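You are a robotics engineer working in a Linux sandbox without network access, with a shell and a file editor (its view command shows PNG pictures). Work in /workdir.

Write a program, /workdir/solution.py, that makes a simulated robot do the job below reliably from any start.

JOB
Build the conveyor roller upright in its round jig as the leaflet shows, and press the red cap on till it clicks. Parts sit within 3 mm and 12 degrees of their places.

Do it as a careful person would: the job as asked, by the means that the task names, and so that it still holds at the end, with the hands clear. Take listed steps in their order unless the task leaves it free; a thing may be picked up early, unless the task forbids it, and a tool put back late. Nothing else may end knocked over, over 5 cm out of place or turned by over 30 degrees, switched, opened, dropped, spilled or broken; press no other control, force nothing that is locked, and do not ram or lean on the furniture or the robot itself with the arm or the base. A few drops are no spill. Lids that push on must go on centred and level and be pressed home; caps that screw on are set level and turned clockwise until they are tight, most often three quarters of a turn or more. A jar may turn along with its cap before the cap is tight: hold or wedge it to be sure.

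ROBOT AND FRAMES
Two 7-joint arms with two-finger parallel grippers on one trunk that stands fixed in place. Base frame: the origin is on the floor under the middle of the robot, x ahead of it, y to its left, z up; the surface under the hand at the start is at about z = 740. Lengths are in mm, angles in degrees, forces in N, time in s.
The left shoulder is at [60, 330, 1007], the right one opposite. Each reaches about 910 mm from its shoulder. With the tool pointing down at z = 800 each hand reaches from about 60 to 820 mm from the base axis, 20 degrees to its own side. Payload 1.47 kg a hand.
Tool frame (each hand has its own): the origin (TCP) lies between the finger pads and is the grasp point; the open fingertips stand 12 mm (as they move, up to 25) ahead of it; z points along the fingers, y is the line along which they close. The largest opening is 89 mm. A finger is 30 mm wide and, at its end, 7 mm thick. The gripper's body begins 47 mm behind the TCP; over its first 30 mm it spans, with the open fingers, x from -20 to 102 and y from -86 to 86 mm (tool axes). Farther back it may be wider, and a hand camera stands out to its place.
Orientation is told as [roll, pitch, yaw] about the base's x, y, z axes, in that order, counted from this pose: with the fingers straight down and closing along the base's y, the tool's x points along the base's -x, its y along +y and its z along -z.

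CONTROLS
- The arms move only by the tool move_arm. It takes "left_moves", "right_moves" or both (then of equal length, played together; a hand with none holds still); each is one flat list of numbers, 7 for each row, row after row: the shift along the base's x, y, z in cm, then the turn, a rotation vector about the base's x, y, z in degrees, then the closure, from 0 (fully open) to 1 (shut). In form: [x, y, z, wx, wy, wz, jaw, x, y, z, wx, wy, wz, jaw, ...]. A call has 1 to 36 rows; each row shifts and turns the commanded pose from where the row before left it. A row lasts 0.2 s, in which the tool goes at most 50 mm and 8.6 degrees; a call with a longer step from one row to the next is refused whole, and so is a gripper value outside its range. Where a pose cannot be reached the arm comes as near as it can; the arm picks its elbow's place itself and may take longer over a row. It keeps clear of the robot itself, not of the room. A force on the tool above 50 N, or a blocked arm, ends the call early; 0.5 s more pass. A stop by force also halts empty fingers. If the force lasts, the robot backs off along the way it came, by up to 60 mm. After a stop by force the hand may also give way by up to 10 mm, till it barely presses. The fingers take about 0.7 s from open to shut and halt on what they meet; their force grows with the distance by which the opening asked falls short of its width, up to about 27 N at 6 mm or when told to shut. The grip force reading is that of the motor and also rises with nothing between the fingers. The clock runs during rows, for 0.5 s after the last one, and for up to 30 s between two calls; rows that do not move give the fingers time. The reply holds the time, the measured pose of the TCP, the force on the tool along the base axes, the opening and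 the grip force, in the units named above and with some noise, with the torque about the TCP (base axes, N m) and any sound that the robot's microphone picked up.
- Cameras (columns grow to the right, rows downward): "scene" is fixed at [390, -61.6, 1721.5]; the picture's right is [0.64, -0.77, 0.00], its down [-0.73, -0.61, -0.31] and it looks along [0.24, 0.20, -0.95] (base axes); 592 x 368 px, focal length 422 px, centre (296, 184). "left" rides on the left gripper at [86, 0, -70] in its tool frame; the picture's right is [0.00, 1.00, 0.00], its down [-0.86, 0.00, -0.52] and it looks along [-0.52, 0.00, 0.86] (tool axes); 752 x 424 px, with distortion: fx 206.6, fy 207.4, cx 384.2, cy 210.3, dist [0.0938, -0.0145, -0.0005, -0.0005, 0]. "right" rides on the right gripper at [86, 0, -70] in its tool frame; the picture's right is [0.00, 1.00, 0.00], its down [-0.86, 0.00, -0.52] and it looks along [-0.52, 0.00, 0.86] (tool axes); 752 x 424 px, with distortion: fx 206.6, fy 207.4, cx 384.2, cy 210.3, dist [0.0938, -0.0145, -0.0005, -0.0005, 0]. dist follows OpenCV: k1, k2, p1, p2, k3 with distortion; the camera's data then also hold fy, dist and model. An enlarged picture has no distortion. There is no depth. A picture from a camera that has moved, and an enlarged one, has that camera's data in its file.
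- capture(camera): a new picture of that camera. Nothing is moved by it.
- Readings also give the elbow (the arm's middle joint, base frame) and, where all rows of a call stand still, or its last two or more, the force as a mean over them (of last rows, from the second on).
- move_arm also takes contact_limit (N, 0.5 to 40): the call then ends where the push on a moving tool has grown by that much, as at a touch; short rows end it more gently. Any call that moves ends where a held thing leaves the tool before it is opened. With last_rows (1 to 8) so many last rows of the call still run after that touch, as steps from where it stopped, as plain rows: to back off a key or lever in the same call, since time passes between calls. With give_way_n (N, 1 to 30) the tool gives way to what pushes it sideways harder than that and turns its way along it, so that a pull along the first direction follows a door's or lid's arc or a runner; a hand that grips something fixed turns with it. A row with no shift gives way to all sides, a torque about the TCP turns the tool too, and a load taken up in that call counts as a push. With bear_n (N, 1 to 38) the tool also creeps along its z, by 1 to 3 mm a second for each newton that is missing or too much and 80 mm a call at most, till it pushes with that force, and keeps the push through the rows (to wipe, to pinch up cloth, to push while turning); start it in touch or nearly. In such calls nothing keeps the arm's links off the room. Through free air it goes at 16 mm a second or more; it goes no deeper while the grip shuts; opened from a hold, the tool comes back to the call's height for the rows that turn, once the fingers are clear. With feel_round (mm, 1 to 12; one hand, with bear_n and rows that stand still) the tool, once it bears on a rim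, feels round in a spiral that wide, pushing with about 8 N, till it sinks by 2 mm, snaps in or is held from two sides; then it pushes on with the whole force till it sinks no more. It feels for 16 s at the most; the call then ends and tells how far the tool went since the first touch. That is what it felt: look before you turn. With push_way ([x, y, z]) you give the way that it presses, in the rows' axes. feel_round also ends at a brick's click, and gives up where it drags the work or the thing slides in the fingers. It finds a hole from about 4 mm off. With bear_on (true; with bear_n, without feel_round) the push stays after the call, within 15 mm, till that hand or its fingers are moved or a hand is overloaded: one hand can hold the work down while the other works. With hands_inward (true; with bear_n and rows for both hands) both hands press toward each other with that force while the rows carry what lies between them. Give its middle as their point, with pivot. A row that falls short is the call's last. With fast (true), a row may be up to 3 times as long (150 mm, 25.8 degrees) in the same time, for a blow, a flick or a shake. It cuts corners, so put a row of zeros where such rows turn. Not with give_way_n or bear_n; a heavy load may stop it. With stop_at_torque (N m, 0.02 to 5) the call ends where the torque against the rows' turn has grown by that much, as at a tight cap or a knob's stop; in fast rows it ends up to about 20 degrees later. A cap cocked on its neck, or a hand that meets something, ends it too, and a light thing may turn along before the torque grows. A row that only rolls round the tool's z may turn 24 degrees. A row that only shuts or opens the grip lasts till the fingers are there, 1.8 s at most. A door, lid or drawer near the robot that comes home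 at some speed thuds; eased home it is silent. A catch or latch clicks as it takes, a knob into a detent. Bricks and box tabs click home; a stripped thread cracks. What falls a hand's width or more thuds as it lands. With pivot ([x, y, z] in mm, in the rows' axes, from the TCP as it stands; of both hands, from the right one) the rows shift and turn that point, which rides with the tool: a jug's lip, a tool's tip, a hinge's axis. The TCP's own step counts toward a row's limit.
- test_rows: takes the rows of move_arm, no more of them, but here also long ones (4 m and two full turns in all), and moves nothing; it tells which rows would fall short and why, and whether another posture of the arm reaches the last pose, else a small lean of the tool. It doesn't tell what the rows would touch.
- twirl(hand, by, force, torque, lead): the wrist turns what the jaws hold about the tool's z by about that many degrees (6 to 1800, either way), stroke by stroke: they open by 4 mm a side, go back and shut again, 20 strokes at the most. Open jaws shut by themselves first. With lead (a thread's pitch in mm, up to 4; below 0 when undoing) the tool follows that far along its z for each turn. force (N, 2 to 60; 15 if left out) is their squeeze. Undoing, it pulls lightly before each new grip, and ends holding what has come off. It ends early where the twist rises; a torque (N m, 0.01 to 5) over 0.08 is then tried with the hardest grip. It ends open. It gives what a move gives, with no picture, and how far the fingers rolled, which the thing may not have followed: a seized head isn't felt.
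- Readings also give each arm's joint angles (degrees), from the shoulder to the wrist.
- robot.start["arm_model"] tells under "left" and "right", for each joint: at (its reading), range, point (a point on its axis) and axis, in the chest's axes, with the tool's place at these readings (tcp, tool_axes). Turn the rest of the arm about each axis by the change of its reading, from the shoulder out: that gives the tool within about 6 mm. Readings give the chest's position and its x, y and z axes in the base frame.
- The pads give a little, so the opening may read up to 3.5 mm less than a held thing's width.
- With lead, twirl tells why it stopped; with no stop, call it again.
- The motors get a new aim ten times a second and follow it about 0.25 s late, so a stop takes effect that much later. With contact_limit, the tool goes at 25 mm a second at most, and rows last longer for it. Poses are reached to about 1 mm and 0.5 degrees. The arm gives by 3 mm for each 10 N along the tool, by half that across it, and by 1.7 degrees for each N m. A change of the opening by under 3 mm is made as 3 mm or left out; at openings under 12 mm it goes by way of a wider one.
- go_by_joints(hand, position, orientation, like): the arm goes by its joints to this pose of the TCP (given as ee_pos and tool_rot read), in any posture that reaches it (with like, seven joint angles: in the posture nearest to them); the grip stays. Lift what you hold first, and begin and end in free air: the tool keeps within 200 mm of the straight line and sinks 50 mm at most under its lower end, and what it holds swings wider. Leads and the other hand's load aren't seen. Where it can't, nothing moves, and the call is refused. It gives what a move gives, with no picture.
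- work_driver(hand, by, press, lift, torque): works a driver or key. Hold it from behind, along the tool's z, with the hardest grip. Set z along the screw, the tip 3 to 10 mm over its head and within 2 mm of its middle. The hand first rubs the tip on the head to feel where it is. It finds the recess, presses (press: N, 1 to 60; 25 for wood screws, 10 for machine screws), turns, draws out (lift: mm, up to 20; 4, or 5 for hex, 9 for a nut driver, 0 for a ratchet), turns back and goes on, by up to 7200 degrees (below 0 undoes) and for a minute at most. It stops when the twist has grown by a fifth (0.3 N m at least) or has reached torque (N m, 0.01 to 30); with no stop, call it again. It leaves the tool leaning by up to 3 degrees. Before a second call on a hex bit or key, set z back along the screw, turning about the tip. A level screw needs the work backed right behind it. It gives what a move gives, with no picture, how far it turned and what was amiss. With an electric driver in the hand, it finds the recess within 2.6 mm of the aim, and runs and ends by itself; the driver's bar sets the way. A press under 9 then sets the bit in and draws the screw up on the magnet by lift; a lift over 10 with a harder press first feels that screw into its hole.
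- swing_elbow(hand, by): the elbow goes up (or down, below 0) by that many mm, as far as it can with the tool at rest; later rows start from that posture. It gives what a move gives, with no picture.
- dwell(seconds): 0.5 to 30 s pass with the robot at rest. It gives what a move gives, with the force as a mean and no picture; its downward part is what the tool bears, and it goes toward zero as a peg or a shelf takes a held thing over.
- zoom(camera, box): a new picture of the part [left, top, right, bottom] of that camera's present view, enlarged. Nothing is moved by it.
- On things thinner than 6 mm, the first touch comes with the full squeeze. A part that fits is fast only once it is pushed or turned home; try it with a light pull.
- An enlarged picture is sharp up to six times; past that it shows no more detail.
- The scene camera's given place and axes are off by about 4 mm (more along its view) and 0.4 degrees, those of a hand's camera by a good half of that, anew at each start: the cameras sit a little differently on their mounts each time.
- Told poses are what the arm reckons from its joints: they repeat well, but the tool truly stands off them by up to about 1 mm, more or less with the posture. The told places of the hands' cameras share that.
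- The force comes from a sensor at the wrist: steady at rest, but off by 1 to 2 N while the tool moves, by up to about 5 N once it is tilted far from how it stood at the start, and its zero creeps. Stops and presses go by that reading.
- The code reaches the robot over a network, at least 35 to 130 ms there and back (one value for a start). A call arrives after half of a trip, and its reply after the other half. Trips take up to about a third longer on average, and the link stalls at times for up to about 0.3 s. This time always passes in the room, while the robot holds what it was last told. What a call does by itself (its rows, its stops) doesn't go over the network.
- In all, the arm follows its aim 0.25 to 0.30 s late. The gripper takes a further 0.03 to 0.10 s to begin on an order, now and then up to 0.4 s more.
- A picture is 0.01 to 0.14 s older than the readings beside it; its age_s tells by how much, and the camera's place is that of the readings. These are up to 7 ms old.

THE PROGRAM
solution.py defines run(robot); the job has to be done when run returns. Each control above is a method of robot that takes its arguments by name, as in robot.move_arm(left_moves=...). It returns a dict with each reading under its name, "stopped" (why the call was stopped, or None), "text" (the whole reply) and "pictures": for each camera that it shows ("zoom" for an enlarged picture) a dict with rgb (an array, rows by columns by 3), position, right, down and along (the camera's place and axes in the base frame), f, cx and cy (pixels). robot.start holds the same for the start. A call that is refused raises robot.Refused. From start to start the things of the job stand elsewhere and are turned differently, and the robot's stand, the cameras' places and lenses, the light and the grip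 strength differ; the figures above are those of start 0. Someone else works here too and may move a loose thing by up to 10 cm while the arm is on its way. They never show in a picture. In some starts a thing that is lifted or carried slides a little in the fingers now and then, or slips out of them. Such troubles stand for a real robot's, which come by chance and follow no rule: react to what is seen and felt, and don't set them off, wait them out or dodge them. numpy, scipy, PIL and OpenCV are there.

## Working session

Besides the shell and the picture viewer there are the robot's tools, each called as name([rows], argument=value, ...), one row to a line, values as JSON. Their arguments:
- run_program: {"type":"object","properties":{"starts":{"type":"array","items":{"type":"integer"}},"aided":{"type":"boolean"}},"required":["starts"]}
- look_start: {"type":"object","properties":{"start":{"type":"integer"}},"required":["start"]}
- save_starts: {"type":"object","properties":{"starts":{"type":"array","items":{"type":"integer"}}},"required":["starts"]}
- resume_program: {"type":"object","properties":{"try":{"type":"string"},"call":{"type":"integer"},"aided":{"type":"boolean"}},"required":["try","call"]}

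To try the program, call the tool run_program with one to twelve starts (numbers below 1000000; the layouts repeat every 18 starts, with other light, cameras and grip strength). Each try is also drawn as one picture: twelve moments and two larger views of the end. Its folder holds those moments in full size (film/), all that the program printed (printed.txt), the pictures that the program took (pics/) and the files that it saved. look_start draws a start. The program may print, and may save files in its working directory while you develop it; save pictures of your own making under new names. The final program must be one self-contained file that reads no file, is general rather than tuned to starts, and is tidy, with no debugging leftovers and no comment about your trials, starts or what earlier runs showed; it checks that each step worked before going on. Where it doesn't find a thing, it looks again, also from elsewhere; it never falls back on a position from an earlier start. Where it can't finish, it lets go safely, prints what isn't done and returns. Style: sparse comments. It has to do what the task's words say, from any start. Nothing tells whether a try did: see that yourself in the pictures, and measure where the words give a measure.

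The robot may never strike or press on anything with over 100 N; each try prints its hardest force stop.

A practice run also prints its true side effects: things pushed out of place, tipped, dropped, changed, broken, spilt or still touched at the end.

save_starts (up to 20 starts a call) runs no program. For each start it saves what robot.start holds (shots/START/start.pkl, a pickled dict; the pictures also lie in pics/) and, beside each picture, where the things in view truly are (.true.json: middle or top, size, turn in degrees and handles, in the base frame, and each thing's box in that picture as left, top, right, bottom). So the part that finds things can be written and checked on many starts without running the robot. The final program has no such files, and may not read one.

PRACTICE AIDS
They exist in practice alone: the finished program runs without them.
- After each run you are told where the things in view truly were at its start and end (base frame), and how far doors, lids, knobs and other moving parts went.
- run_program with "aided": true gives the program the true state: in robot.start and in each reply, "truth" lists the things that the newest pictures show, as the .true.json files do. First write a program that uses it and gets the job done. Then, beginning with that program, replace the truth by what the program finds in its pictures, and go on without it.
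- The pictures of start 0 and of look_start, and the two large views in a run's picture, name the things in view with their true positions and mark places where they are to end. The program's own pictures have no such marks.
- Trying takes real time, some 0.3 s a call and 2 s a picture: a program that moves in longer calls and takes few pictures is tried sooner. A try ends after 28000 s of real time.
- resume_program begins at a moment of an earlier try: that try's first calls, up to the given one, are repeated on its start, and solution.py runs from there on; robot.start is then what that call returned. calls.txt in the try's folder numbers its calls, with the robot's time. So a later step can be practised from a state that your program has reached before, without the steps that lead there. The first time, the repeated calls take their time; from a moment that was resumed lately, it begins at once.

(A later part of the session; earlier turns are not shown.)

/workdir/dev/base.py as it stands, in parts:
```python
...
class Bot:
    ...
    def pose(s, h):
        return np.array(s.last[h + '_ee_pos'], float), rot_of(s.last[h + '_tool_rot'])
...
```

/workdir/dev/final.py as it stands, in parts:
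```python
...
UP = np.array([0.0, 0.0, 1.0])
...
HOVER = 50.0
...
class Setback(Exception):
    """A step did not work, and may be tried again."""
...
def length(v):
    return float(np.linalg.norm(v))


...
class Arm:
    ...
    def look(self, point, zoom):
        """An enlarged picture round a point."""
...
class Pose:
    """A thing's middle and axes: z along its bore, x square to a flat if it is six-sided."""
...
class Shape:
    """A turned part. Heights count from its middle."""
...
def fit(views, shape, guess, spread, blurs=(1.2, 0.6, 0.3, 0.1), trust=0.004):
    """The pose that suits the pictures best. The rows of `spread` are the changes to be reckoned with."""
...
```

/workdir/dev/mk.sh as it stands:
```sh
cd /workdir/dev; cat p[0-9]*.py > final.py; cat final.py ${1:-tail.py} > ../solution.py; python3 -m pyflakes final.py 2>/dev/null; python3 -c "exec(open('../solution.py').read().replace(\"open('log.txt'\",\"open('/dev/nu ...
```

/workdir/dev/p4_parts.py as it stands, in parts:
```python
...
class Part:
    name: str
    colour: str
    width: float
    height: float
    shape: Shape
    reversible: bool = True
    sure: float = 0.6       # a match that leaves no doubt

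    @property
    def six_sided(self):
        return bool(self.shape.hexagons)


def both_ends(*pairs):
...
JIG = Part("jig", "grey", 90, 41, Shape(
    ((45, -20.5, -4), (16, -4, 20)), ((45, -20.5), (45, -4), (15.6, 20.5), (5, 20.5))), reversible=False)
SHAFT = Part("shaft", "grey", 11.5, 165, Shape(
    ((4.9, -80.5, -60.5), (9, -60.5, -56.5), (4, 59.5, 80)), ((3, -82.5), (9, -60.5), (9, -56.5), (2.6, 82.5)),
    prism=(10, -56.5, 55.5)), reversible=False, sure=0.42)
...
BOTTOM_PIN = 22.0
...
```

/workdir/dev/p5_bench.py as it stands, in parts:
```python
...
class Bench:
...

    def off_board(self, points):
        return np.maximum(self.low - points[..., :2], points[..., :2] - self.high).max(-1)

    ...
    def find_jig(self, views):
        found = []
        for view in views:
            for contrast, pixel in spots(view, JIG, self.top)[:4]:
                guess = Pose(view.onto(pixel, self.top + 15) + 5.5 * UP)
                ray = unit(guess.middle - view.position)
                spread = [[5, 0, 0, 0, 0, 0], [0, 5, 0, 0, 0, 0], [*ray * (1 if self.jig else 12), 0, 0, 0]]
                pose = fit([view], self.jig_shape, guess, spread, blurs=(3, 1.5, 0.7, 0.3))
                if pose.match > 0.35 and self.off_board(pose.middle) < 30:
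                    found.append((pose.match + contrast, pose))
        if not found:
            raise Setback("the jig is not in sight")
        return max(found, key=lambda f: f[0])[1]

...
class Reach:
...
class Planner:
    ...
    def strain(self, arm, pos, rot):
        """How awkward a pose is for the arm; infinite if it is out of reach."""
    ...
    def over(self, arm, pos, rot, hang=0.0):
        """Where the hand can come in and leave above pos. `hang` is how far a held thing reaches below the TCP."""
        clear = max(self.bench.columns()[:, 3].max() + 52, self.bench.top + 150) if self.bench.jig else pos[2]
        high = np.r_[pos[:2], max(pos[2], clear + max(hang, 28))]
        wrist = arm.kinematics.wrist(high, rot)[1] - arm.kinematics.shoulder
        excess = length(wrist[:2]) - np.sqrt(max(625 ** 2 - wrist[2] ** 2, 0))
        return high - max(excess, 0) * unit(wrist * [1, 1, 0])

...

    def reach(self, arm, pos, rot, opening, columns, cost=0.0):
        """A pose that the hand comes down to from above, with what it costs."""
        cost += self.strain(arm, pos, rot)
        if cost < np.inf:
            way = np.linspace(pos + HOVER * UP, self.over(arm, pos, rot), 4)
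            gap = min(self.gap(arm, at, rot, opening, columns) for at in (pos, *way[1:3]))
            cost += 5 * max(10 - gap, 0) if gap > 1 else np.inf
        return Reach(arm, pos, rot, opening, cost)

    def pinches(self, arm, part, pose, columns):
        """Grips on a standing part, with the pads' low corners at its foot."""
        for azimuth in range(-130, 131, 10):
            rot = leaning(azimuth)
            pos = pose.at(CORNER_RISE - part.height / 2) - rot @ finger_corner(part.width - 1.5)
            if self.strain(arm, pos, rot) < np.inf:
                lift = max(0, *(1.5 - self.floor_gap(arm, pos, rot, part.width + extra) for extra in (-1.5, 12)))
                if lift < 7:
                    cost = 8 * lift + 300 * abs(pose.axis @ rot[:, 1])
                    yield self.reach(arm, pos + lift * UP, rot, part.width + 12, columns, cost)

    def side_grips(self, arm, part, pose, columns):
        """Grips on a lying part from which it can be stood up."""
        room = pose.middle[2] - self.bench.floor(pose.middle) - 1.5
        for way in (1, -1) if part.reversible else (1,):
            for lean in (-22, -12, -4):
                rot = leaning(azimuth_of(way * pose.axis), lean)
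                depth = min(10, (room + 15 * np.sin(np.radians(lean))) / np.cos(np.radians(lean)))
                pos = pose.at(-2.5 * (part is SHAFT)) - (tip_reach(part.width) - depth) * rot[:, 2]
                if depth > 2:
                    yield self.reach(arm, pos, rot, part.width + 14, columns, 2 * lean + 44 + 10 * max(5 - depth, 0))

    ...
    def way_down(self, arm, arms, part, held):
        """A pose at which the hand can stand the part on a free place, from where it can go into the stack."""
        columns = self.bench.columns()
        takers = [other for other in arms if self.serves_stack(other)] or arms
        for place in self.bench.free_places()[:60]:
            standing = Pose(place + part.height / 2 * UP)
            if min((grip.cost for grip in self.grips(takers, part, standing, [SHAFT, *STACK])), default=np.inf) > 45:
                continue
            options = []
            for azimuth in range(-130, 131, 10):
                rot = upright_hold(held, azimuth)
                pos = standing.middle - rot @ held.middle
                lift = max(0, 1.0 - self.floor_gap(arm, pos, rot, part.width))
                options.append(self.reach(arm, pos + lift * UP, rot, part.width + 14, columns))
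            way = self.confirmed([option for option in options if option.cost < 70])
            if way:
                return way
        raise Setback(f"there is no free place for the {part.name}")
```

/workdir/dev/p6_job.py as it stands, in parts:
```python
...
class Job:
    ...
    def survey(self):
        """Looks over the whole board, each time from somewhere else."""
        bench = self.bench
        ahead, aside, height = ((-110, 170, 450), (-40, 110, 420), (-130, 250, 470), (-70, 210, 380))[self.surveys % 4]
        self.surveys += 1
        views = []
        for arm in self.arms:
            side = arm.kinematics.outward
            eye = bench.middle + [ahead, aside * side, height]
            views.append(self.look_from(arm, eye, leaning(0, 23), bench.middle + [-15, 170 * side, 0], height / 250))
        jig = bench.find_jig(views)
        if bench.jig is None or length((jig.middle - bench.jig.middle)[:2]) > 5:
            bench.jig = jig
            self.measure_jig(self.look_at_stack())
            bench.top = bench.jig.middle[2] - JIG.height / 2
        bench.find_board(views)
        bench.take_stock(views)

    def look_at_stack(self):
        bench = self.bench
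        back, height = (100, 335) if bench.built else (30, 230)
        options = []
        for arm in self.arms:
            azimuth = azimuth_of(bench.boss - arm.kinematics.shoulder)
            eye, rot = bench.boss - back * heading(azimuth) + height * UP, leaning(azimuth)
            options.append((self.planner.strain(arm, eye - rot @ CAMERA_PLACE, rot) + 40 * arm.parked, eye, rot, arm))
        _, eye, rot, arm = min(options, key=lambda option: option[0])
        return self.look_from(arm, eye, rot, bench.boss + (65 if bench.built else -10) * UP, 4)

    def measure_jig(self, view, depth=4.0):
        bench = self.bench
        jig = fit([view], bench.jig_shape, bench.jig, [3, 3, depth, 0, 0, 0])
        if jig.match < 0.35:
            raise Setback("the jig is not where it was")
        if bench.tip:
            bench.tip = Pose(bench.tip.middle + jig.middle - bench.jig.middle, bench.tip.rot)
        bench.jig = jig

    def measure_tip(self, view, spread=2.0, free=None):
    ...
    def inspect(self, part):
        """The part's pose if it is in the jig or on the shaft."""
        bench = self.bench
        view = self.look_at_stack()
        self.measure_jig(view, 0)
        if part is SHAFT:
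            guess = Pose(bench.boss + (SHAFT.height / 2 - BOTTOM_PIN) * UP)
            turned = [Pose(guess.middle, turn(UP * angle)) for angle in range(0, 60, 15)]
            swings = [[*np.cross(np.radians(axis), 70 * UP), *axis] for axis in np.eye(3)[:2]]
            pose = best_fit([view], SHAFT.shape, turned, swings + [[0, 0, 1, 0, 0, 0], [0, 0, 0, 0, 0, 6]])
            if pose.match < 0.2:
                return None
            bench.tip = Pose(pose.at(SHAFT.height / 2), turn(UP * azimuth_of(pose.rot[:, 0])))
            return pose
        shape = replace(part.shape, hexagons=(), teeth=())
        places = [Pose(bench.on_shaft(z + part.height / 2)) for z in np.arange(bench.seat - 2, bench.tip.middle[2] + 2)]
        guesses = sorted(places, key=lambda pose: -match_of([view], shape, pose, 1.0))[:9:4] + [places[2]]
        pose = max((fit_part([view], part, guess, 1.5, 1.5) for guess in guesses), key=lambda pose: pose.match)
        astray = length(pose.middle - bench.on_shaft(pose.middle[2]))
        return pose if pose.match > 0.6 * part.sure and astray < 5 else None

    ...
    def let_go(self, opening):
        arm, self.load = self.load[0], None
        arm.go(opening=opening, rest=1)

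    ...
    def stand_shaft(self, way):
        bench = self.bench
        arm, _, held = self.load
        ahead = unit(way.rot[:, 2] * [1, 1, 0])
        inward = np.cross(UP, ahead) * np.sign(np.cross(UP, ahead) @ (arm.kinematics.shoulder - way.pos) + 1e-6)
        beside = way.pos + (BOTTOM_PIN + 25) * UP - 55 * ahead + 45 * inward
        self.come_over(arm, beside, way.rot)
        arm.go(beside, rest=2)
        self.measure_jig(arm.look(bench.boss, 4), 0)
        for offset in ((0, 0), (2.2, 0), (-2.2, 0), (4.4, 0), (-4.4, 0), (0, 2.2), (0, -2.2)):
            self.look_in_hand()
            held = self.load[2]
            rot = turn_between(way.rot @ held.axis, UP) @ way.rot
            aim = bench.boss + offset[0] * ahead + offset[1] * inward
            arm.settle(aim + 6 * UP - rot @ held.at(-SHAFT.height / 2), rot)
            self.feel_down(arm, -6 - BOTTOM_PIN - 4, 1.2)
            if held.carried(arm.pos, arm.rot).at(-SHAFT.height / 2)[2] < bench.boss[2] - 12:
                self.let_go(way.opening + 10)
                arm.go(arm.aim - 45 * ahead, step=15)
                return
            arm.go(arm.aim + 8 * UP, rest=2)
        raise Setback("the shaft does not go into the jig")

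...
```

```bash
cd /workdir/dev; python3 - <<'E'
import re
def sub(f,a,b):
    s=open(f).read(); assert s.count(a)==1,(f,a,s.count(a)); open(f,'w').write(s.replace(a,b))
sub('p4_parts.py','SHAFT = Part(','JIG_BASE = Shape(JIG.shape.barrels[:1], JIG.shape.rings[:2])\nSHAFT = Part(')
sub('p5_bench.py','''    @property
    def jig_shape(self):
        return JIG.shape if len(self.built) < 2 else replace(JIG.shape, rings=JIG.shape.rings[:2])

''','')
sub('p5_bench.py','fit([view], self.jig_shape, guess','fit([view], JIG_BASE, guess')
sub('p5_bench.py','''    def reach(self, arm, pos, rot, opening, columns, cost=0.0):
        """A pose that the hand comes down to from above, with what it costs."""
        cost += self.strain(arm, pos, rot)
        if cost < np.inf:
            way = np.linspace(pos + HOVER * UP, self.over(arm, pos, rot), 4)
            gap = min(self.gap(arm, at, rot, opening, columns) for at in (pos, *way[1:3]))
            cost += 5 * max(10 - gap, 0) if gap > 1 else np.inf
        return Reach(arm, pos, rot, opening, cost)
''','''    def reach(self, arm, pos, rot, width, columns, cost=0.0):
        """A pose that the hand comes down to from above, opened round a width, with what it costs."""
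        cost += self.strain(arm, pos, rot)
        if cost < np.inf:
            way = np.linspace(pos + HOVER * UP, self.over(arm, pos, rot), 4)
            for play in (12, 7):
                gap = min(self.gap(arm, at, rot, width + play, columns) for at in (pos, *way[1:3]))
                if gap > 1:
                    return Reach(arm, pos, rot, width + play, cost + 5 * max(10 - gap, 0) + 5 * (12 - play))
        return Reach(arm, pos, rot, width, np.inf)
''')
sub('p5_bench.py','rot, part.width + 12, columns, cost)','rot, part.width, columns, cost)')
sub('p5_bench.py','self.reach(arm, pos, rot, part.width + 14, columns, 2','self.reach(arm, pos, rot, part.width, columns, 2')
sub('p5_bench.py','rot, part.width + 14, columns))','rot, part.width, columns))')
sub('p6_job.py','''        back, height = (100, 335) if bench.built else (30, 230)
''','''        back, height = (30, 230) if bench.tip is None else (180, 335)
''')
sub('p6_job.py','''bench.boss + (65 if bench.built else -10) * UP, 4)''','''bench.boss + (-10 if bench.tip is None else 70) * UP, 3.6)''')
sub('p6_job.py','''        jig = fit([view], bench.jig_shape, bench.jig, [3, 3, depth, 0, 0, 0])
        if jig.match < 0.35:
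            raise Setback("the jig is not where it was")
        if bench.tip:
            bench.tip = Pose(bench.tip.middle + jig.middle - bench.jig.middle, bench.tip.rot)
        bench.jig = jig
''','''        shape = JIG_BASE if bench.built else JIG.shape
        jig = max(fit([view], shape, bench.jig, [3, 3, depth, 0, 0, 0]),
                  fit([view], shape, bench.jig, [0.8, 0.8, 0, 0, 0, 0], blurs=(0.3, 0.1)), key=lambda pose: pose.match)
        if jig.match < 0.33:
            raise Setback("the jig is not where it was")
        if not bench.built or length(jig.middle - bench.jig.middle) > 1.5:
            bench.place_jig(jig)
''')
sub('p6_job.py','''            bench.jig = jig
            self.measure_jig(self.look_at_stack())
''','''            bench.place_jig(jig)
            self.measure_jig(self.look_at_stack(), 0 if bench.built else 4)
''')
sub('p6_job.py','def measure_jig(self, view, depth=4.0)','def measure_jig(self, view, depth=0)')
sub('p6_job.py','self.measure_jig(view, 0)','self.measure_jig(view)')
sub('p6_job.py','arm.look(bench.boss, 4), 0)','arm.look(bench.boss, 4))')
sub('p6_job.py','''                self.let_go(way.opening + 10)
''','''                self.let_go(way.opening + 10)
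                bench.tip = Pose(bench.boss + (SHAFT.height - BOTTOM_PIN) * UP)
''')
sub('p5_bench.py','''    def off_board(self''','''    def place_jig(self, jig):
        if self.tip:
            self.tip = Pose(self.tip.middle + jig.middle - self.jig.middle, self.tip.rot)
        self.jig = jig

    def off_board(self''')
sub('p5_bench.py','*ray * (1 if self.jig else 12)','*ray * (0 if self.jig else 12)')
E
sh mk.sh
```

```text
(no output)
```

run_program(starts=[0,3,6], aided=true)

```text
start 0: the program ran to its end; ended at 1602 s after 1008 calls; force stops 0; side effects: none; picture: runs/015_start0/film.png
truly, at the start (base frame, mm): round roller jig middle [709.0, 32.0, 766.0], turned -38.0 degrees; six-sided roller shaft middle [600.0, -11.0, 767.0], turned -100.0 degrees; black conveyor wheel middle [588.0, 185.0, 753.0], turned 178.0 degrees; long white spacer middle [561.0, 131.0, 764.0], turned -30.0 degrees; black conveyor wheel middle [668.0, 326.0, 753.0], turned -9.0 degrees; short blue spacer middle [560.0, -2.0, 757.0], turned -66.0 degrees; black conveyor wheel middle [724.0, 240.0, 753.0], turned -76.0 degrees; orange drive gear middle [698.0, -197.0, 754.0], turned -39.0 degrees; yellow bearing bush middle [643.0, -101.0, 753.0], turned 134.0 degrees; red retaining cap middle [541.0, -271.0, 753.0], turned -119.0 degrees; roller kit board middle [675.0, -10.0, 754.0], turned -90.0 degrees; blue resist-coated plate middle [222.0, 610.0, 1052.0], turned -90.0 degrees
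truly, at the end (base frame, mm): round roller jig middle [709.0, 32.0, 766.0], turned -38.0 degrees; six-sided roller shaft middle [709.0, 32.0, 847.0], turned -19.0 degrees; black conveyor wheel middle [709.0, 32.0, 798.0], turned 162.0 degrees; long white spacer middle [620.0, 125.0, 764.0], turned -35.0 degrees; black conveyor wheel middle [668.0, 326.0, 753.0], turned -9.0 degrees; short blue spacer middle [560.0, -2.0, 757.0], turned -66.0 degrees; black conveyor wheel middle [724.0, 240.0, 753.0], turned -76.0 degrees; orange drive gear middle [698.0, -197.0, 754.0], turned -39.0 degrees; yellow bearing bush middle [643.0, -101.0, 753.0], turned 134.0 degrees; red retaining cap middle [541.0, -271.0, 753.0], turned -119.0 degrees; plate cassette middle [140.0, 610.0, 979.0], turned -90.0 degrees
Trying again: the white spacer cannot be held the right way.
Trying again: the white spacer cannot be held the right way.
Trying again: the white spacer cannot be held the right way.
Trying again: the white spacer cannot be held the right way.
Trying again: the white spacer cannot be held the right way.
Trying again: the white spacer cannot be held the right way.
Trying again: the white spacer cannot be held the right way.
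Trying again: the white spacer cannot be held the right way.
Not finished: the white spacer could not be put in its place.

start 3: the program ran to its end; ended at 575 s after 372 calls; force stops 0; side effects: none; picture: runs/015_start3/film.png
truly, at the start (base frame, mm): round roller jig middle [698.0, 46.0, 766.0], turned -179.0 degrees; six-sided roller shaft middle [600.0, -11.0, 767.0], turned -94.0 degrees; black conveyor wheel middle [654.0, 166.0, 753.0], turned 178.0 degrees; long white spacer middle [701.0, -33.0, 764.0], turned 54.0 degrees; black conveyor wheel middle [564.0, 247.0, 753.0], turned -144.0 degrees; short blue spacer middle [792.0, -255.0, 757.0], turned 101.0 degrees; black conveyor wheel middle [687.0, 290.0, 753.0], turned 142.0 degrees; orange drive gear middle [570.0, -207.0, 754.0], turned -12.0 degrees; yellow bearing bush middle [577.0, -309.0, 753.0], turned 37.0 degrees; red retaining cap middle [781.0, -130.0, 753.0], turned 57.0 degrees
truly, at the end (base frame, mm): round roller jig middle [698.0, 46.0, 766.0], turned -179.0 degrees; six-sided roller shaft middle [698.0, 46.0, 847.0], turned -21.0 degrees; black conveyor wheel middle [698.0, 46.0, 798.0], turned 158.0 degrees; long white spacer middle [731.0, -58.0, 756.0], turned 112.0 degrees; black conveyor wheel middle [564.0, 247.0, 753.0], turned -144.0 degrees; short blue spacer middle [792.0, -255.0, 757.0], turned 101.0 degrees; black conveyor wheel middle [687.0, 290.0, 753.0], turned 142.0 degrees; orange drive gear middle [570.0, -207.0, 754.0], turned -12.0 degrees; yellow bearing bush middle [577.0, -309.0, 753.0], turned 37.0 degrees; red retaining cap middle [781.0, -130.0, 753.0], turned 57.0 degrees
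Trying again: the right hand was stopped: stopped in row 7 (right hand): the held thing left the tool; the commanded pose is now the measured one.
Trying again: the white spacer cannot be held the right way.
Trying again: the right hand was stopped: stopped in row 5 (right hand): the held thing left the tool; the commanded pose is now the measured one.
Trying again: no hand can get at the white spacer.
Trying again: no hand can get at the white spacer.
Trying again: no hand can get at the white spacer.
Trying again: no hand can get at the white spacer.
Trying again: no hand can get at the white spacer.
Not finished: the white spacer could not be put in its place.

start 6: the program ran to its end; ended at 382 s after 239 calls; force stops 0; side effects: roller long is still touched; picture: runs/015_start6/film.png
truly, at the start (base frame, mm): round roller jig middle [664.0, 53.0, 766.0], turned -66.0 degrees; six-sided roller shaft middle [550.0, -11.0, 767.0], turned -100.0 degrees; black conveyor wheel middle [673.0, 177.0, 753.0], turned -7.0 degrees; long white spacer middle [718.0, -93.0, 764.0], turned 88.0 degrees; black conveyor wheel middle [550.0, 259.0, 753.0], turned 7.0 degrees; short blue spacer middle [639.0, -179.0, 757.0], turned 113.0 degrees; black conveyor wheel middle [493.0, -44.0, 753.0], turned -140.0 degrees; orange drive gear middle [478.0, -228.0, 754.0], turned 116.0 degrees; yellow bearing bush middle [495.0, -168.0, 753.0], turned 83.0 degrees; red retaining cap middle [577.0, -223.0, 753.0], turned 162.0 degrees; roller kit board middle [625.0, -10.0, 754.0], turned -90.0 degrees
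truly, at the end (base frame, mm): round roller jig middle [664.0, 53.0, 766.0], turned -66.0 degrees; six-sided roller shaft middle [664.0, 53.0, 847.0], turned -20.0 degrees; black conveyor wheel middle [664.0, 53.0, 798.0], turned -21.0 degrees; long white spacer middle [681.0, 8.0, 997.0], turned 123.0 degrees; black conveyor wheel middle [550.0, 259.0, 753.0], turned 7.0 degrees; short blue spacer middle [639.0, -179.0, 757.0], turned 113.0 degrees; black conveyor wheel middle [493.0, -44.0, 753.0], turned -140.0 degrees; orange drive gear middle [478.0, -228.0, 754.0], turned 116.0 degrees; yellow bearing bush middle [495.0, -168.0, 753.0], turned 83.0 degrees; red retaining cap middle [577.0, -223.0, 753.0], turned 162.0 degrees; roller kit board middle [625.0, -10.0, 754.0], turned -90.0 degrees; conveyor roller leaflet middle [950.0, 24.0, 873.0], turned -101.0 degrees
Trying again: the right hand was stopped: stopped in row 5 (right hand): the held thing left the tool; the commanded pose is now the measured one.
     ~~~~~~~~~~~~~~~~~~~~~~~^^^^^^^^^^^^^^^^^^^^^^^^^^^^^^^^^^^^^^^^^^^^^^^^^^^^^^^^^^^^^^^^^^^^
                                      like=joints.tolist()))
                                      ^^^^^^^^^^^^^^^^^^^^^
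  File "solution.py", line 1510, in call
    r = fn(**k); self._n += 1; _state['t'] = r.get('t', _state['t']); _state['last'] = r.get('truth')
           ~~~~~~~~~~~~^^
Refused: it found no way there; nothing moved
```

```bash
cd /workdir; for s in 0 3 6; do echo == $s; grep -v '^\s\s*[a-z].*Pose' runs/015_start$s/log.txt | grep -v $'^\t' | awk '/add white/{f=1} f' | cut -c1-190 | head -32; done
```

```text
== 0
 216.6  245  add white spacer
 216.6  245   pick white spacer Pose([560.7, 129.1, 765.1] tilt 3.4@81 spin 60.0 m 0.67)
 216.6  245    plan -> Reach(right [554.0, 123.0, 777.0] az 40 lean 47 cost 15) 
 222.2  249    locate -> Pose([561.7, 131.4, 765.1] tilt 0.7@-105 spin 0.0 m 0.83) 
 222.2  250    plan -> Reach(right [556.0, 126.0, 777.0] az 40 lean 47 cost 6) 
 226.1  253    refine -> Pose([561.5, 131.2, 764.9] tilt 0.0@-149 spin 0.0 m 0.89) 
 238.0  262    look_in_hand -> view24 held [-7.3, -0.6, 17.2] lean 48.7 roll 1.8 m 0.63 w 18.9
 238.0  263   put_aside
 238.0  263    way_down -> Reach(right [615.0, 120.0, 782.0] az 40 lean 49 cost 1) 
 254.1  280   put_aside -> Pose([621.0, 124.9, 764.9] tilt 0.0@87 spin 0.1 m 0.00) 
 254.1  280   pick white spacer Pose([621.0, 124.9, 764.9] tilt 0.0@87 spin 0.1 m 0.00)
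 254.1  281    plan -> Reach(left [613.0, 128.0, 777.0] az 340 lean 47 cost 0) 
 260.5  286    locate -> Pose([621.5, 123.5, 764.5] tilt 0.1@49 spin 60.0 m 0.83) 
 260.5  286    plan -> Reach(left [614.0, 126.0, 777.0] az 340 lean 47 cost 1) 
 264.4  290    refine -> Pose([622.2, 124.2, 764.9] tilt 0.0@54 spin 60.0 m 0.83) 
 276.8  302    look_in_hand -> view27 held [-6.3, -0.1, 17.3] lean 47.2 roll -0.3 m 0.61 w 18.4
 276.8  302   put_aside
 276.8  303    way_down -> Reach(left [613.0, 128.0, 781.0] az 340 lean 47 cost 0) 
 292.9  320   put_aside -> Pose([620.7, 125.0, 764.9] tilt 0.0@-110 spin 0.1 m 0.00) 
 292.9  320   pick white spacer Pose([620.7, 125.0, 764.9] tilt 0.0@-110 spin 0.1 m 0.00)
 292.9  320    plan -> Reach(left [613.0, 128.0, 777.0] az 340 lean 47 cost 1) 
 296.0  323    locate -> Pose([619.7, 124.6, 764.5] tilt 0.1@25 spin 0.0 m 0.83) 
 296.0  324    plan -> Reach(left [612.0, 127.0, 777.0] az 340 lean 47 cost 1) 
 299.8  327    refine -> Pose([620.2, 125.2, 764.9] tilt 0.0@-78 spin 60.0 m 0.83) 
 311.7  338    look_in_hand -> view30 held [-6.1, 0.0, 17.1] lean 47.2 roll -0.4 m 0.61 w 18.4
 311.7  338   put_aside
 311.7  338    way_down -> Reach(left [613.0, 128.0, 781.0] az 340 lean 47 cost 0) 
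 327.5  355   put_aside -> Pose([620.9, 125.0, 764.9] tilt 0.0@-111 spin 59.9 m 0.00) 
 327.5  355   pick white spacer Pose([620.9, 125.0, 764.9] tilt 0.0@-111 spin 59.9 m 0.00)
 327.5  356    plan -> Reach(left [613.0, 128.0, 777.0] az 340 lean 47 cost 1) 
 330.3  358    locate -> Pose([619.9, 124.4, 764.2] tilt 0.1@54 spin 60.0 m 0.83) 
 330.3  359    plan -> Reach(left [612.0, 127.0, 776.0] az 340 lean 47 cost 3) 
== 3
 183.2  188  add white spacer
 183.2  188   pick white spacer Pose([697.4, -34.9, 765.1] tilt 8.3@56 spin 59.7 m 0.57)
 183.2  188    plan -> Reach(right [689.0, -41.0, 777.0] az 30 lean 47 cost 41) 
 187.0  192    locate -> Pose([701.0, -33.0, 764.3] tilt 0.3@-138 spin 60.0 m 0.84) 
 187.0  192    plan -> Reach(right [694.0, -37.0, 776.0] az 30 lean 47 cost 42) 
 190.9  195    refine -> Pose([701.3, -32.9, 764.8] tilt 0.0@26 spin 0.0 m 0.83) 
 202.9  206    look_in_hand -> view22 held [-4.4, -0.0, 15.7] lean 47.2 roll 0.1 m 0.69 w 18.9
 202.9  206   put_aside
 202.9  206    way_down -> Reach(right [661.0, -100.0, 779.0] az 20 lean 47 cost 1) 
 210.1  215       #135 right [661.7, -99.8, 829.5] F [0.0, 0.7, 0.5] w 0.0 stopped in row 7 (right hand): the held thing left the tool; the commanded pose is now the measured one heard: thud
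 210.1  215   put_aside !! Setback('the right hand was stopped: stopped in row 7 (right hand): the held thing left the tool; the commanded pose is now the measured one')
 210.1  215   recover
 214.2  217    survey
 229.9  231     take_stock ->  board [524.8, -357.2] [823.3, 339.0] 746.8
 235.3  235    measure_jig ->  Pose([697.4, 46.5, 767.3] tilt 0.0@0 spin 0.0 m 0.51) v25
 235.3  235   pick white spacer Pose([664.6, -97.7, 764.5] tilt 1.4@95 spin 60.0 m 0.65)
 235.3  235    plan -> Reach(right [657.0, -101.0, 776.0] az 20 lean 47 cost 9) 
 238.4  238    locate -> Pose([665.0, -98.9, 764.2] tilt 0.2@17 spin 60.0 m 0.83) 
 238.4  238    plan -> Reach(right [657.0, -102.0, 776.0] az 20 lean 47 cost 2) 
 242.2  241    refine -> Pose([665.6, -98.5, 764.8] tilt 0.0@-166 spin 60.0 m 0.84) 
 254.3  250    look_in_hand -> view28 held [-4.8, -0.1, 15.6] lean 47.2 roll -0.0 m 0.66 w 18.9
 254.3  250   put_aside
 254.3  250    way_down -> Reach(right [662.0, -100.0, 779.0] az 20 lean 47 cost 1) 
 270.2  264   put_aside -> Pose([669.7, -96.6, 764.8] tilt 0.8@-113 spin 60.0 m 0.00) 
 270.2  264   pick white spacer Pose([669.7, -96.6, 764.8] tilt 0.8@-113 spin 60.0 m 0.00)
 270.2  265    plan -> Reach(right [662.0, -99.0, 777.0] az 20 lean 47 cost 1) 
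 273.3  267    locate -> Pose([669.2, -97.2, 763.8] tilt 0.3@1 spin 0.0 m 0.82) 
 273.3  268    plan -> Reach(right [662.0, -100.0, 776.0] az 20 lean 47 cost 6) 
 277.2  271    refine -> Pose([669.7, -96.6, 764.8] tilt 0.0@146 spin 0.0 m 0.84) 
 289.2  282    look_in_hand -> view31 held [-7.1, -0.0, 17.9] lean 47.5 roll -0.1 m 0.59 w 18.9
 289.2  282   put_aside
 289.2  282    way_down -> Reach(right [662.0, -100.0, 782.0] az 20 lean 48 cost 1) 
== 6
 194.8  185  add white spacer
 194.8  185   pick white spacer Pose([718.2, -95.5, 764.9] tilt 1.8@-141 spin 0.0 m 0.66)
 194.8  185    plan -> Reach(right [711.0, -98.0, 777.0] az 20 lean 47 cost 5) 
 199.1  189    locate -> Pose([717.8, -92.7, 764.3] tilt 0.5@-82 spin 0.0 m 0.85) 
 199.1  189    plan -> Reach(right [710.0, -95.0, 777.0] az 20 lean 47 cost 8) 
 203.1  193    refine -> Pose([718.5, -92.9, 765.5] tilt 0.0@-1 spin 0.0 m 0.81) 
 215.4  203    look_in_hand -> view24 held [-5.0, 0.1, 15.8] lean 47.0 roll 0.4 m 0.70 w 18.9
 215.4  204   put_aside
 215.4  204    way_down -> Reach(right [637.0, -79.0, 780.0] az 20 lean 47 cost 5) 
 232.5  221   put_aside -> Pose([645.1, -76.0, 765.5] tilt 0.0@-123 spin 59.8 m 0.00) 
 232.5  221   pick white spacer Pose([645.1, -76.0, 765.5] tilt 0.0@-123 spin 59.8 m 0.00)
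 232.5  221    plan -> Reach(right [638.0, -79.0, 777.0] az 20 lean 47 cost 5) 
 235.7  224    locate -> Pose([644.1, -75.6, 764.4] tilt 0.2@-20 spin 60.0 m 0.85) 
 235.7  225    plan -> Reach(right [636.0, -78.0, 777.0] az 20 lean 47 cost 10) 
 239.8  228    refine -> Pose([644.8, -75.9, 765.5] tilt 0.0@155 spin 60.0 m 0.86) 
 252.6  239    look_in_hand -> view27 held [-5.7, -0.0, 15.8] lean 46.9 roll 0.2 m 0.66 w 18.9
 252.6  239   put_aside
 252.6  239    way_down -> Reach(right [637.0, -79.0, 780.0] az 20 lean 47 cost 5) 
 268.7  256   put_aside -> Pose([644.7, -76.0, 765.5] tilt 0.0@-179 spin 0.0 m 0.00) 
 268.7  256   pick white spacer Pose([644.7, -76.0, 765.5] tilt 0.0@-179 spin 0.0 m 0.00)
 268.7  256    plan -> Reach(right [637.0, -79.0, 777.0] az 20 lean 47 cost 5) 
 271.8  259    locate -> Pose([643.6, -75.8, 764.5] tilt 0.2@-43 spin 0.0 m 0.85) 
 271.8  259    plan -> Reach(right [636.0, -79.0, 777.0] az 20 lean 47 cost 10) 
 275.8  262    refine -> Pose([644.5, -75.9, 765.5] tilt 0.0@-6 spin 60.0 m 0.83) 
 288.1  272    look_in_hand -> view30 held [-4.5, 0.1, 16.4] lean 47.0 roll 0.3 m 0.70 w 18.9
 288.1  272   put_aside
 288.1  272    way_down -> Reach(right [636.0, -79.0, 780.0] az 20 lean 47 cost 5) 
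 304.3  289   put_aside -> Pose([645.0, -76.3, 765.5] tilt 0.5@-114 spin 0.2 m 0.00) 
 304.3  289   pick white spacer Pose([645.0, -76.3, 765.5] tilt 0.5@-114 spin 0.2 m 0.00)
 304.3  290    plan -> Reach(right [637.0, -79.0, 777.0] az 20 lean 47 cost 6) 
 307.3  292    locate -> Pose([643.9, -76.2, 764.0] tilt 0.3@-84 spin 60.0 m 0.86) 
 307.3  293    plan -> Reach(right [636.0, -79.0, 777.0] az 20 lean 47 cost 14) 
```

```bash
cd /workdir; for s in 3 6; do echo == $s; grep -n -B3 -A22 'held thing left the tool; the commanded pose is now the measured one heard' runs/015_start$s/log.txt | grep -v -P '^\d+-\t\t(?!white)' | cut -c1-170 | tail -19; done; tail -32 runs/015_start6/log.txt | head -12 | cut -c1-200; grep -v $'^\t' runs/015_start6/log.txt | sed -n 1,48p | cut -c1-150
```

```text
== 3
128- 447.6  436    look_in_hand -> view46 held [-5.1, -0.0, 15.8] lean 47.0 roll 0.4 m 0.60 w 18.9
129- 447.6  436   put_aside
130- 447.6  436    way_down -> Reach(right [686.0, -75.0, 779.0] az 20 lean 47 cost 3) 
131: 453.5  443       #294 right [686.2, -75.5, 906.9] F [-0.2, 0.4, -0.1] w 0.0 stopped in row 5 (right hand): the held thing left the tool; the commanded pose is now th
132- 453.5  443   put_aside !! Setback('the right hand was stopped: stopped in row 5 (right hand): the held thing left the tool; the commanded pose is now the measured on
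133- 453.5  443   recover
134- 457.1  446    survey
135- 469.1  459     take_stock ->  board [524.3, -357.5] [822.9, 338.9] 746.8
136-		white spacer Pose([717.0, -66.4, 764.5] tilt 8.9@-104 spin 60.0 m 0.31)
143- 474.9  464    measure_jig ->  Pose([697.4, 46.5, 767.3] tilt 0.0@0 spin 0.0 m 0.51) v49
144- 474.9  464   pick white spacer Pose([717.0, -66.4, 764.5] tilt 8.9@-104 spin 60.0 m 0.31)
145- 474.9  464    plan -> Reach(right [710.0, -67.0, 777.0] az 20 lean 47 cost 41) 
146- 478.3  468    locate -> Pose([730.6, -58.3, 759.5] tilt 89.4@22 spin 16.9 m 0.65) 
147- 478.3  468    plan !! Setback('no hand can get at the white spacer')
148- 478.3  468   pick !! Setback('no hand can get at the white spacer')
149- 478.3  468   recover
150- 480.3  469    survey
151- 492.8  482     take_stock ->  board [524.1, -357.2] [822.7, 339.5] 746.8
152-		white spacer Pose([733.0, -56.3, 764.4] tilt 6.4@-75 spin 0.1 m 0.34)
== 6
79- 323.8  307   put_aside
80- 323.8  307    way_down -> Reach(right [636.0, -79.0, 780.0] az 20 lean 47 cost 5) 
81: 327.4  311       #205 right [636.5, -79.2, 1028.2] F [-1.8, 0.7, 0.7] w 0.0 stopped in row 5 (right hand): the held thing left the tool; the commanded pose is now the
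82- 327.4  311   put_aside !! Setback('the right hand was stopped: stopped in row 5 (right hand): the held thing left the tool; the commanded pose is now the measured one
83- 327.4  311   recover
84- 328.5  312    survey
85- 346.3  327     measure_jig ->  Pose([660.6, 48.0, 768.0] tilt 0.0@0 spin 0.0 m 0.46) v36
86- 346.3  329     take_stock ->  board [474.4, -360.6] [775.6, 337.5] 747.5
87-		white spacer Pose([727.5, -23.2, 765.5] tilt 2.6@8 spin 60.0 m 0.36)
94- 350.8  332    measure_jig ->  Pose([660.6, 48.0, 768.0] tilt 0.0@0 spin 0.0 m 0.46) v37
95- 350.8  332   pick white spacer Pose([727.5, -23.2, 765.5] tilt 2.6@8 spin 60.0 m 0.36)
96- 350.8  333    plan -> Reach(right [721.0, -29.0, 777.0] az 40 lean 47 cost 28) 
97- 354.9  337    locate -> Pose([724.6, -22.3, 760.7] tilt 89.1@33 spin 3.7 m 0.62) 
98- 354.9  337    plan -> Reach(left [719.0, -26.0, 778.0] az 213 lean 22 cost 185) 
99- 365.3  344    refine -> Pose([724.4, -22.7, 755.8] tilt 90.0@33 spin 3.3 m 0.72) 
100- 377.8  355    look_in_hand -> view40 held [1.9, -0.0, 24.0] lean 66.5 roll 0.2 m 0.63 w 18.5
101- 377.8  355   put_aside
102- 377.8  355    way_down -> Reach(left [647.0, -80.0, 773.0] az 10 lean 67 cost 69) 
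103- 382.1  360   put_aside !! Refused('it found no way there; nothing moved')
    self.add(part)
    ~~~~~~~~^^^^^^
  File "solution.py", line 1477, in w
    try: r = fn(self, *a, **k)
             ~~^^^^^^^^^^^^^^^
  File "solution.py", line 1410, in add
    way = self.fetch(part)
  File "solution.py", line 1277, in fetch
    pose = self.put_aside()
  File "solution.py", line 1477, in w
    try: r = fn(self, *a, **k)
             ~~^^^^^^^^^^^^^^^
  19.6   15  calibrate ->  [[-0.3, 1.8, 2.4], [0.0, 0.0, 0.0]]
  40.4   32  calibrate ->  [[-0.3, 1.8, 2.4], [-0.2, 0.5, -1.2]]
  40.4   32  survey
  64.2   51   measure_jig ->  Pose([664.4, 52.7, 768.0] tilt 0.0@0 spin 0.0 m 0.71) v8
  64.2   63   take_stock ->  board [474.7, -361.2] [775.6, 337.7] 747.5
  64.2   65  add shaft
  64.2   65   pick shaft Pose([549.7, -37.8, 766.6] tilt 89.6@89 spin 56.8 m 0.34)
  64.2   65    plan -> Reach(right [550.0, -35.0, 780.0] az 89 lean 22 cost 97) 
  82.2   78    locate -> Pose([549.0, -23.1, 753.6] tilt 91.6@-90 spin 55.6 m 0.39) 
  82.2   78    plan -> Reach(left [549.0, -22.0, 775.0] az 270 lean 4 cost 146) 
  91.8   86    refine -> Pose([550.3, -12.6, 767.4] tilt 91.2@-90 spin 36.6 m 0.66) 
 104.7   97    look_in_hand -> view11 held [1.1, 0.1, 21.6] lean 86.5 roll 0.1 m 0.52 w 11.5
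 104.7   97   way_on -> Reach(left [644.0, 60.0, 849.0] az 340 lean 87 cost 8) 
 104.7   97   stand_shaft Reach(left [644.0, 60.0, 849.0] az 340 lean 87 cost 8)
 113.1  107    measure_jig ->  Pose([664.5, 53.4, 768.0] tilt 0.0@0 spin 0.0 m 0.41) v12
 113.1  107    look_in_hand -> view13 held [0.7, 0.1, 21.7] lean 86.6 roll 0.1 m 0.55 w 11.5
 121.4  117       #76 left [643.9, 60.7, 848.9] F [0.3, 0.0, 0.3] w 11.5 stopped in row 27 (left hand): the force on the tool changed by as much as wa
 131.0  124    measure_jig ->  Pose([664.2, 52.6, 768.0] tilt 0.0@0 spin 0.0 m 0.47) v14
 131.0  125   inspect -> Pose([664.2, 52.8, 848.8] tilt 0.2@69 spin 39.9 m 0.53) 
 131.0  125  add black wheel
 131.0  125   pick black wheel Pose([673.0, 176.0, 754.6] tilt 4.5@8 spin 60.0 m 0.44)
 131.0  125    plan -> Reach(left [666.0, 177.0, 776.0] az 350 lean 47 cost 25) 
 136.8  129    locate -> Pose([673.6, 176.9, 754.1] tilt 0.6@81 spin 51.2 m 0.68) 
 136.8  130    plan -> Reach(right [669.0, 173.0, 776.0] az 40 lean 47 cost 17) 
 147.9  137    refine -> Pose([673.6, 177.3, 754.5] tilt 0.0@5 spin 53.1 m 0.72) 
 160.2  147    look_in_hand -> view17 held [-12.9, 0.0, 21.2] lean 47.0 roll -0.0 m 0.74 w 48.5
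 160.2  147   way_on -> Reach(right [658.0, 50.0, 827.0] az 27 lean 47 cost 11) 
 160.2  147   thread black wheel Reach(right [658.0, 50.0, 827.0] az 27 lean 47 cost 11)
 167.6  156    look_in_hand -> view18 held [-18.6, -0.0, 25.4] lean 47.2 roll 0.1 m 0.68 w 48.1
 167.6  157    measure_tip ->  Pose([664.3, 52.9, 931.5] tilt 0.0@0 spin 38.8 m 0.52) v19
 169.7  159    look_in_hand -> view20 held [-18.7, 0.0, 25.4] lean 46.0 roll -0.6 m 0.67 w 48.1
 169.7  159    measure_tip ->  Pose([664.5, 53.3, 931.3] tilt 0.0@0 spin 39.0 m 0.77) v20
 185.7  177    slide_down -> True foot 796.7 seat 792.5
 194.8  184    measure_jig ->  Pose([664.2, 52.6, 768.0] tilt 0.0@0 spin 0.0 m 0.47) v21
 194.8  185   inspect -> Pose([664.9, 52.0, 797.2] tilt 0.3@20 spin 37.2 m 0.44) 
 194.8  185  add white spacer
 194.8  185   pick white spacer Pose([718.2, -95.5, 764.9] tilt 1.8@-141 spin 0.0 m 0.66)
 194.8  185    plan -> Reach(right [711.0, -98.0, 777.0] az 20 lean 47 cost 5) 
 199.1  189    locate -> Pose([717.8, -92.7, 764.3] tilt 0.5@-82 spin 0.0 m 0.85) 
 199.1  189    plan -> Reach(right [710.0, -95.0, 777.0] az 20 lean 47 cost 8) 
 203.1  193    refine -> Pose([718.5, -92.9, 765.5] tilt 0.0@-1 spin 0.0 m 0.81) 
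 215.4  203    look_in_hand -> view24 held [-5.0, 0.1, 15.8] lean 47.0 roll 0.4 m 0.70 w 18.9
 215.4  204   put_aside
 215.4  204    way_down -> Reach(right [637.0, -79.0, 780.0] az 20 lean 47 cost 5) 
 232.5  221   put_aside -> Pose([645.1, -76.0, 765.5] tilt 0.0@-123 spin 59.8 m 0.00) 
 232.5  221   pick white spacer Pose([645.1, -76.0, 765.5] tilt 0.0@-123 spin 59.8 m 0.00)
 232.5  221    plan -> Reach(right [638.0, -79.0, 777.0] az 20 lean 47 cost 5) 
 235.7  224    locate -> Pose([644.1, -75.6, 764.4] tilt 0.2@-20 spin 60.0 m 0.85) 
```

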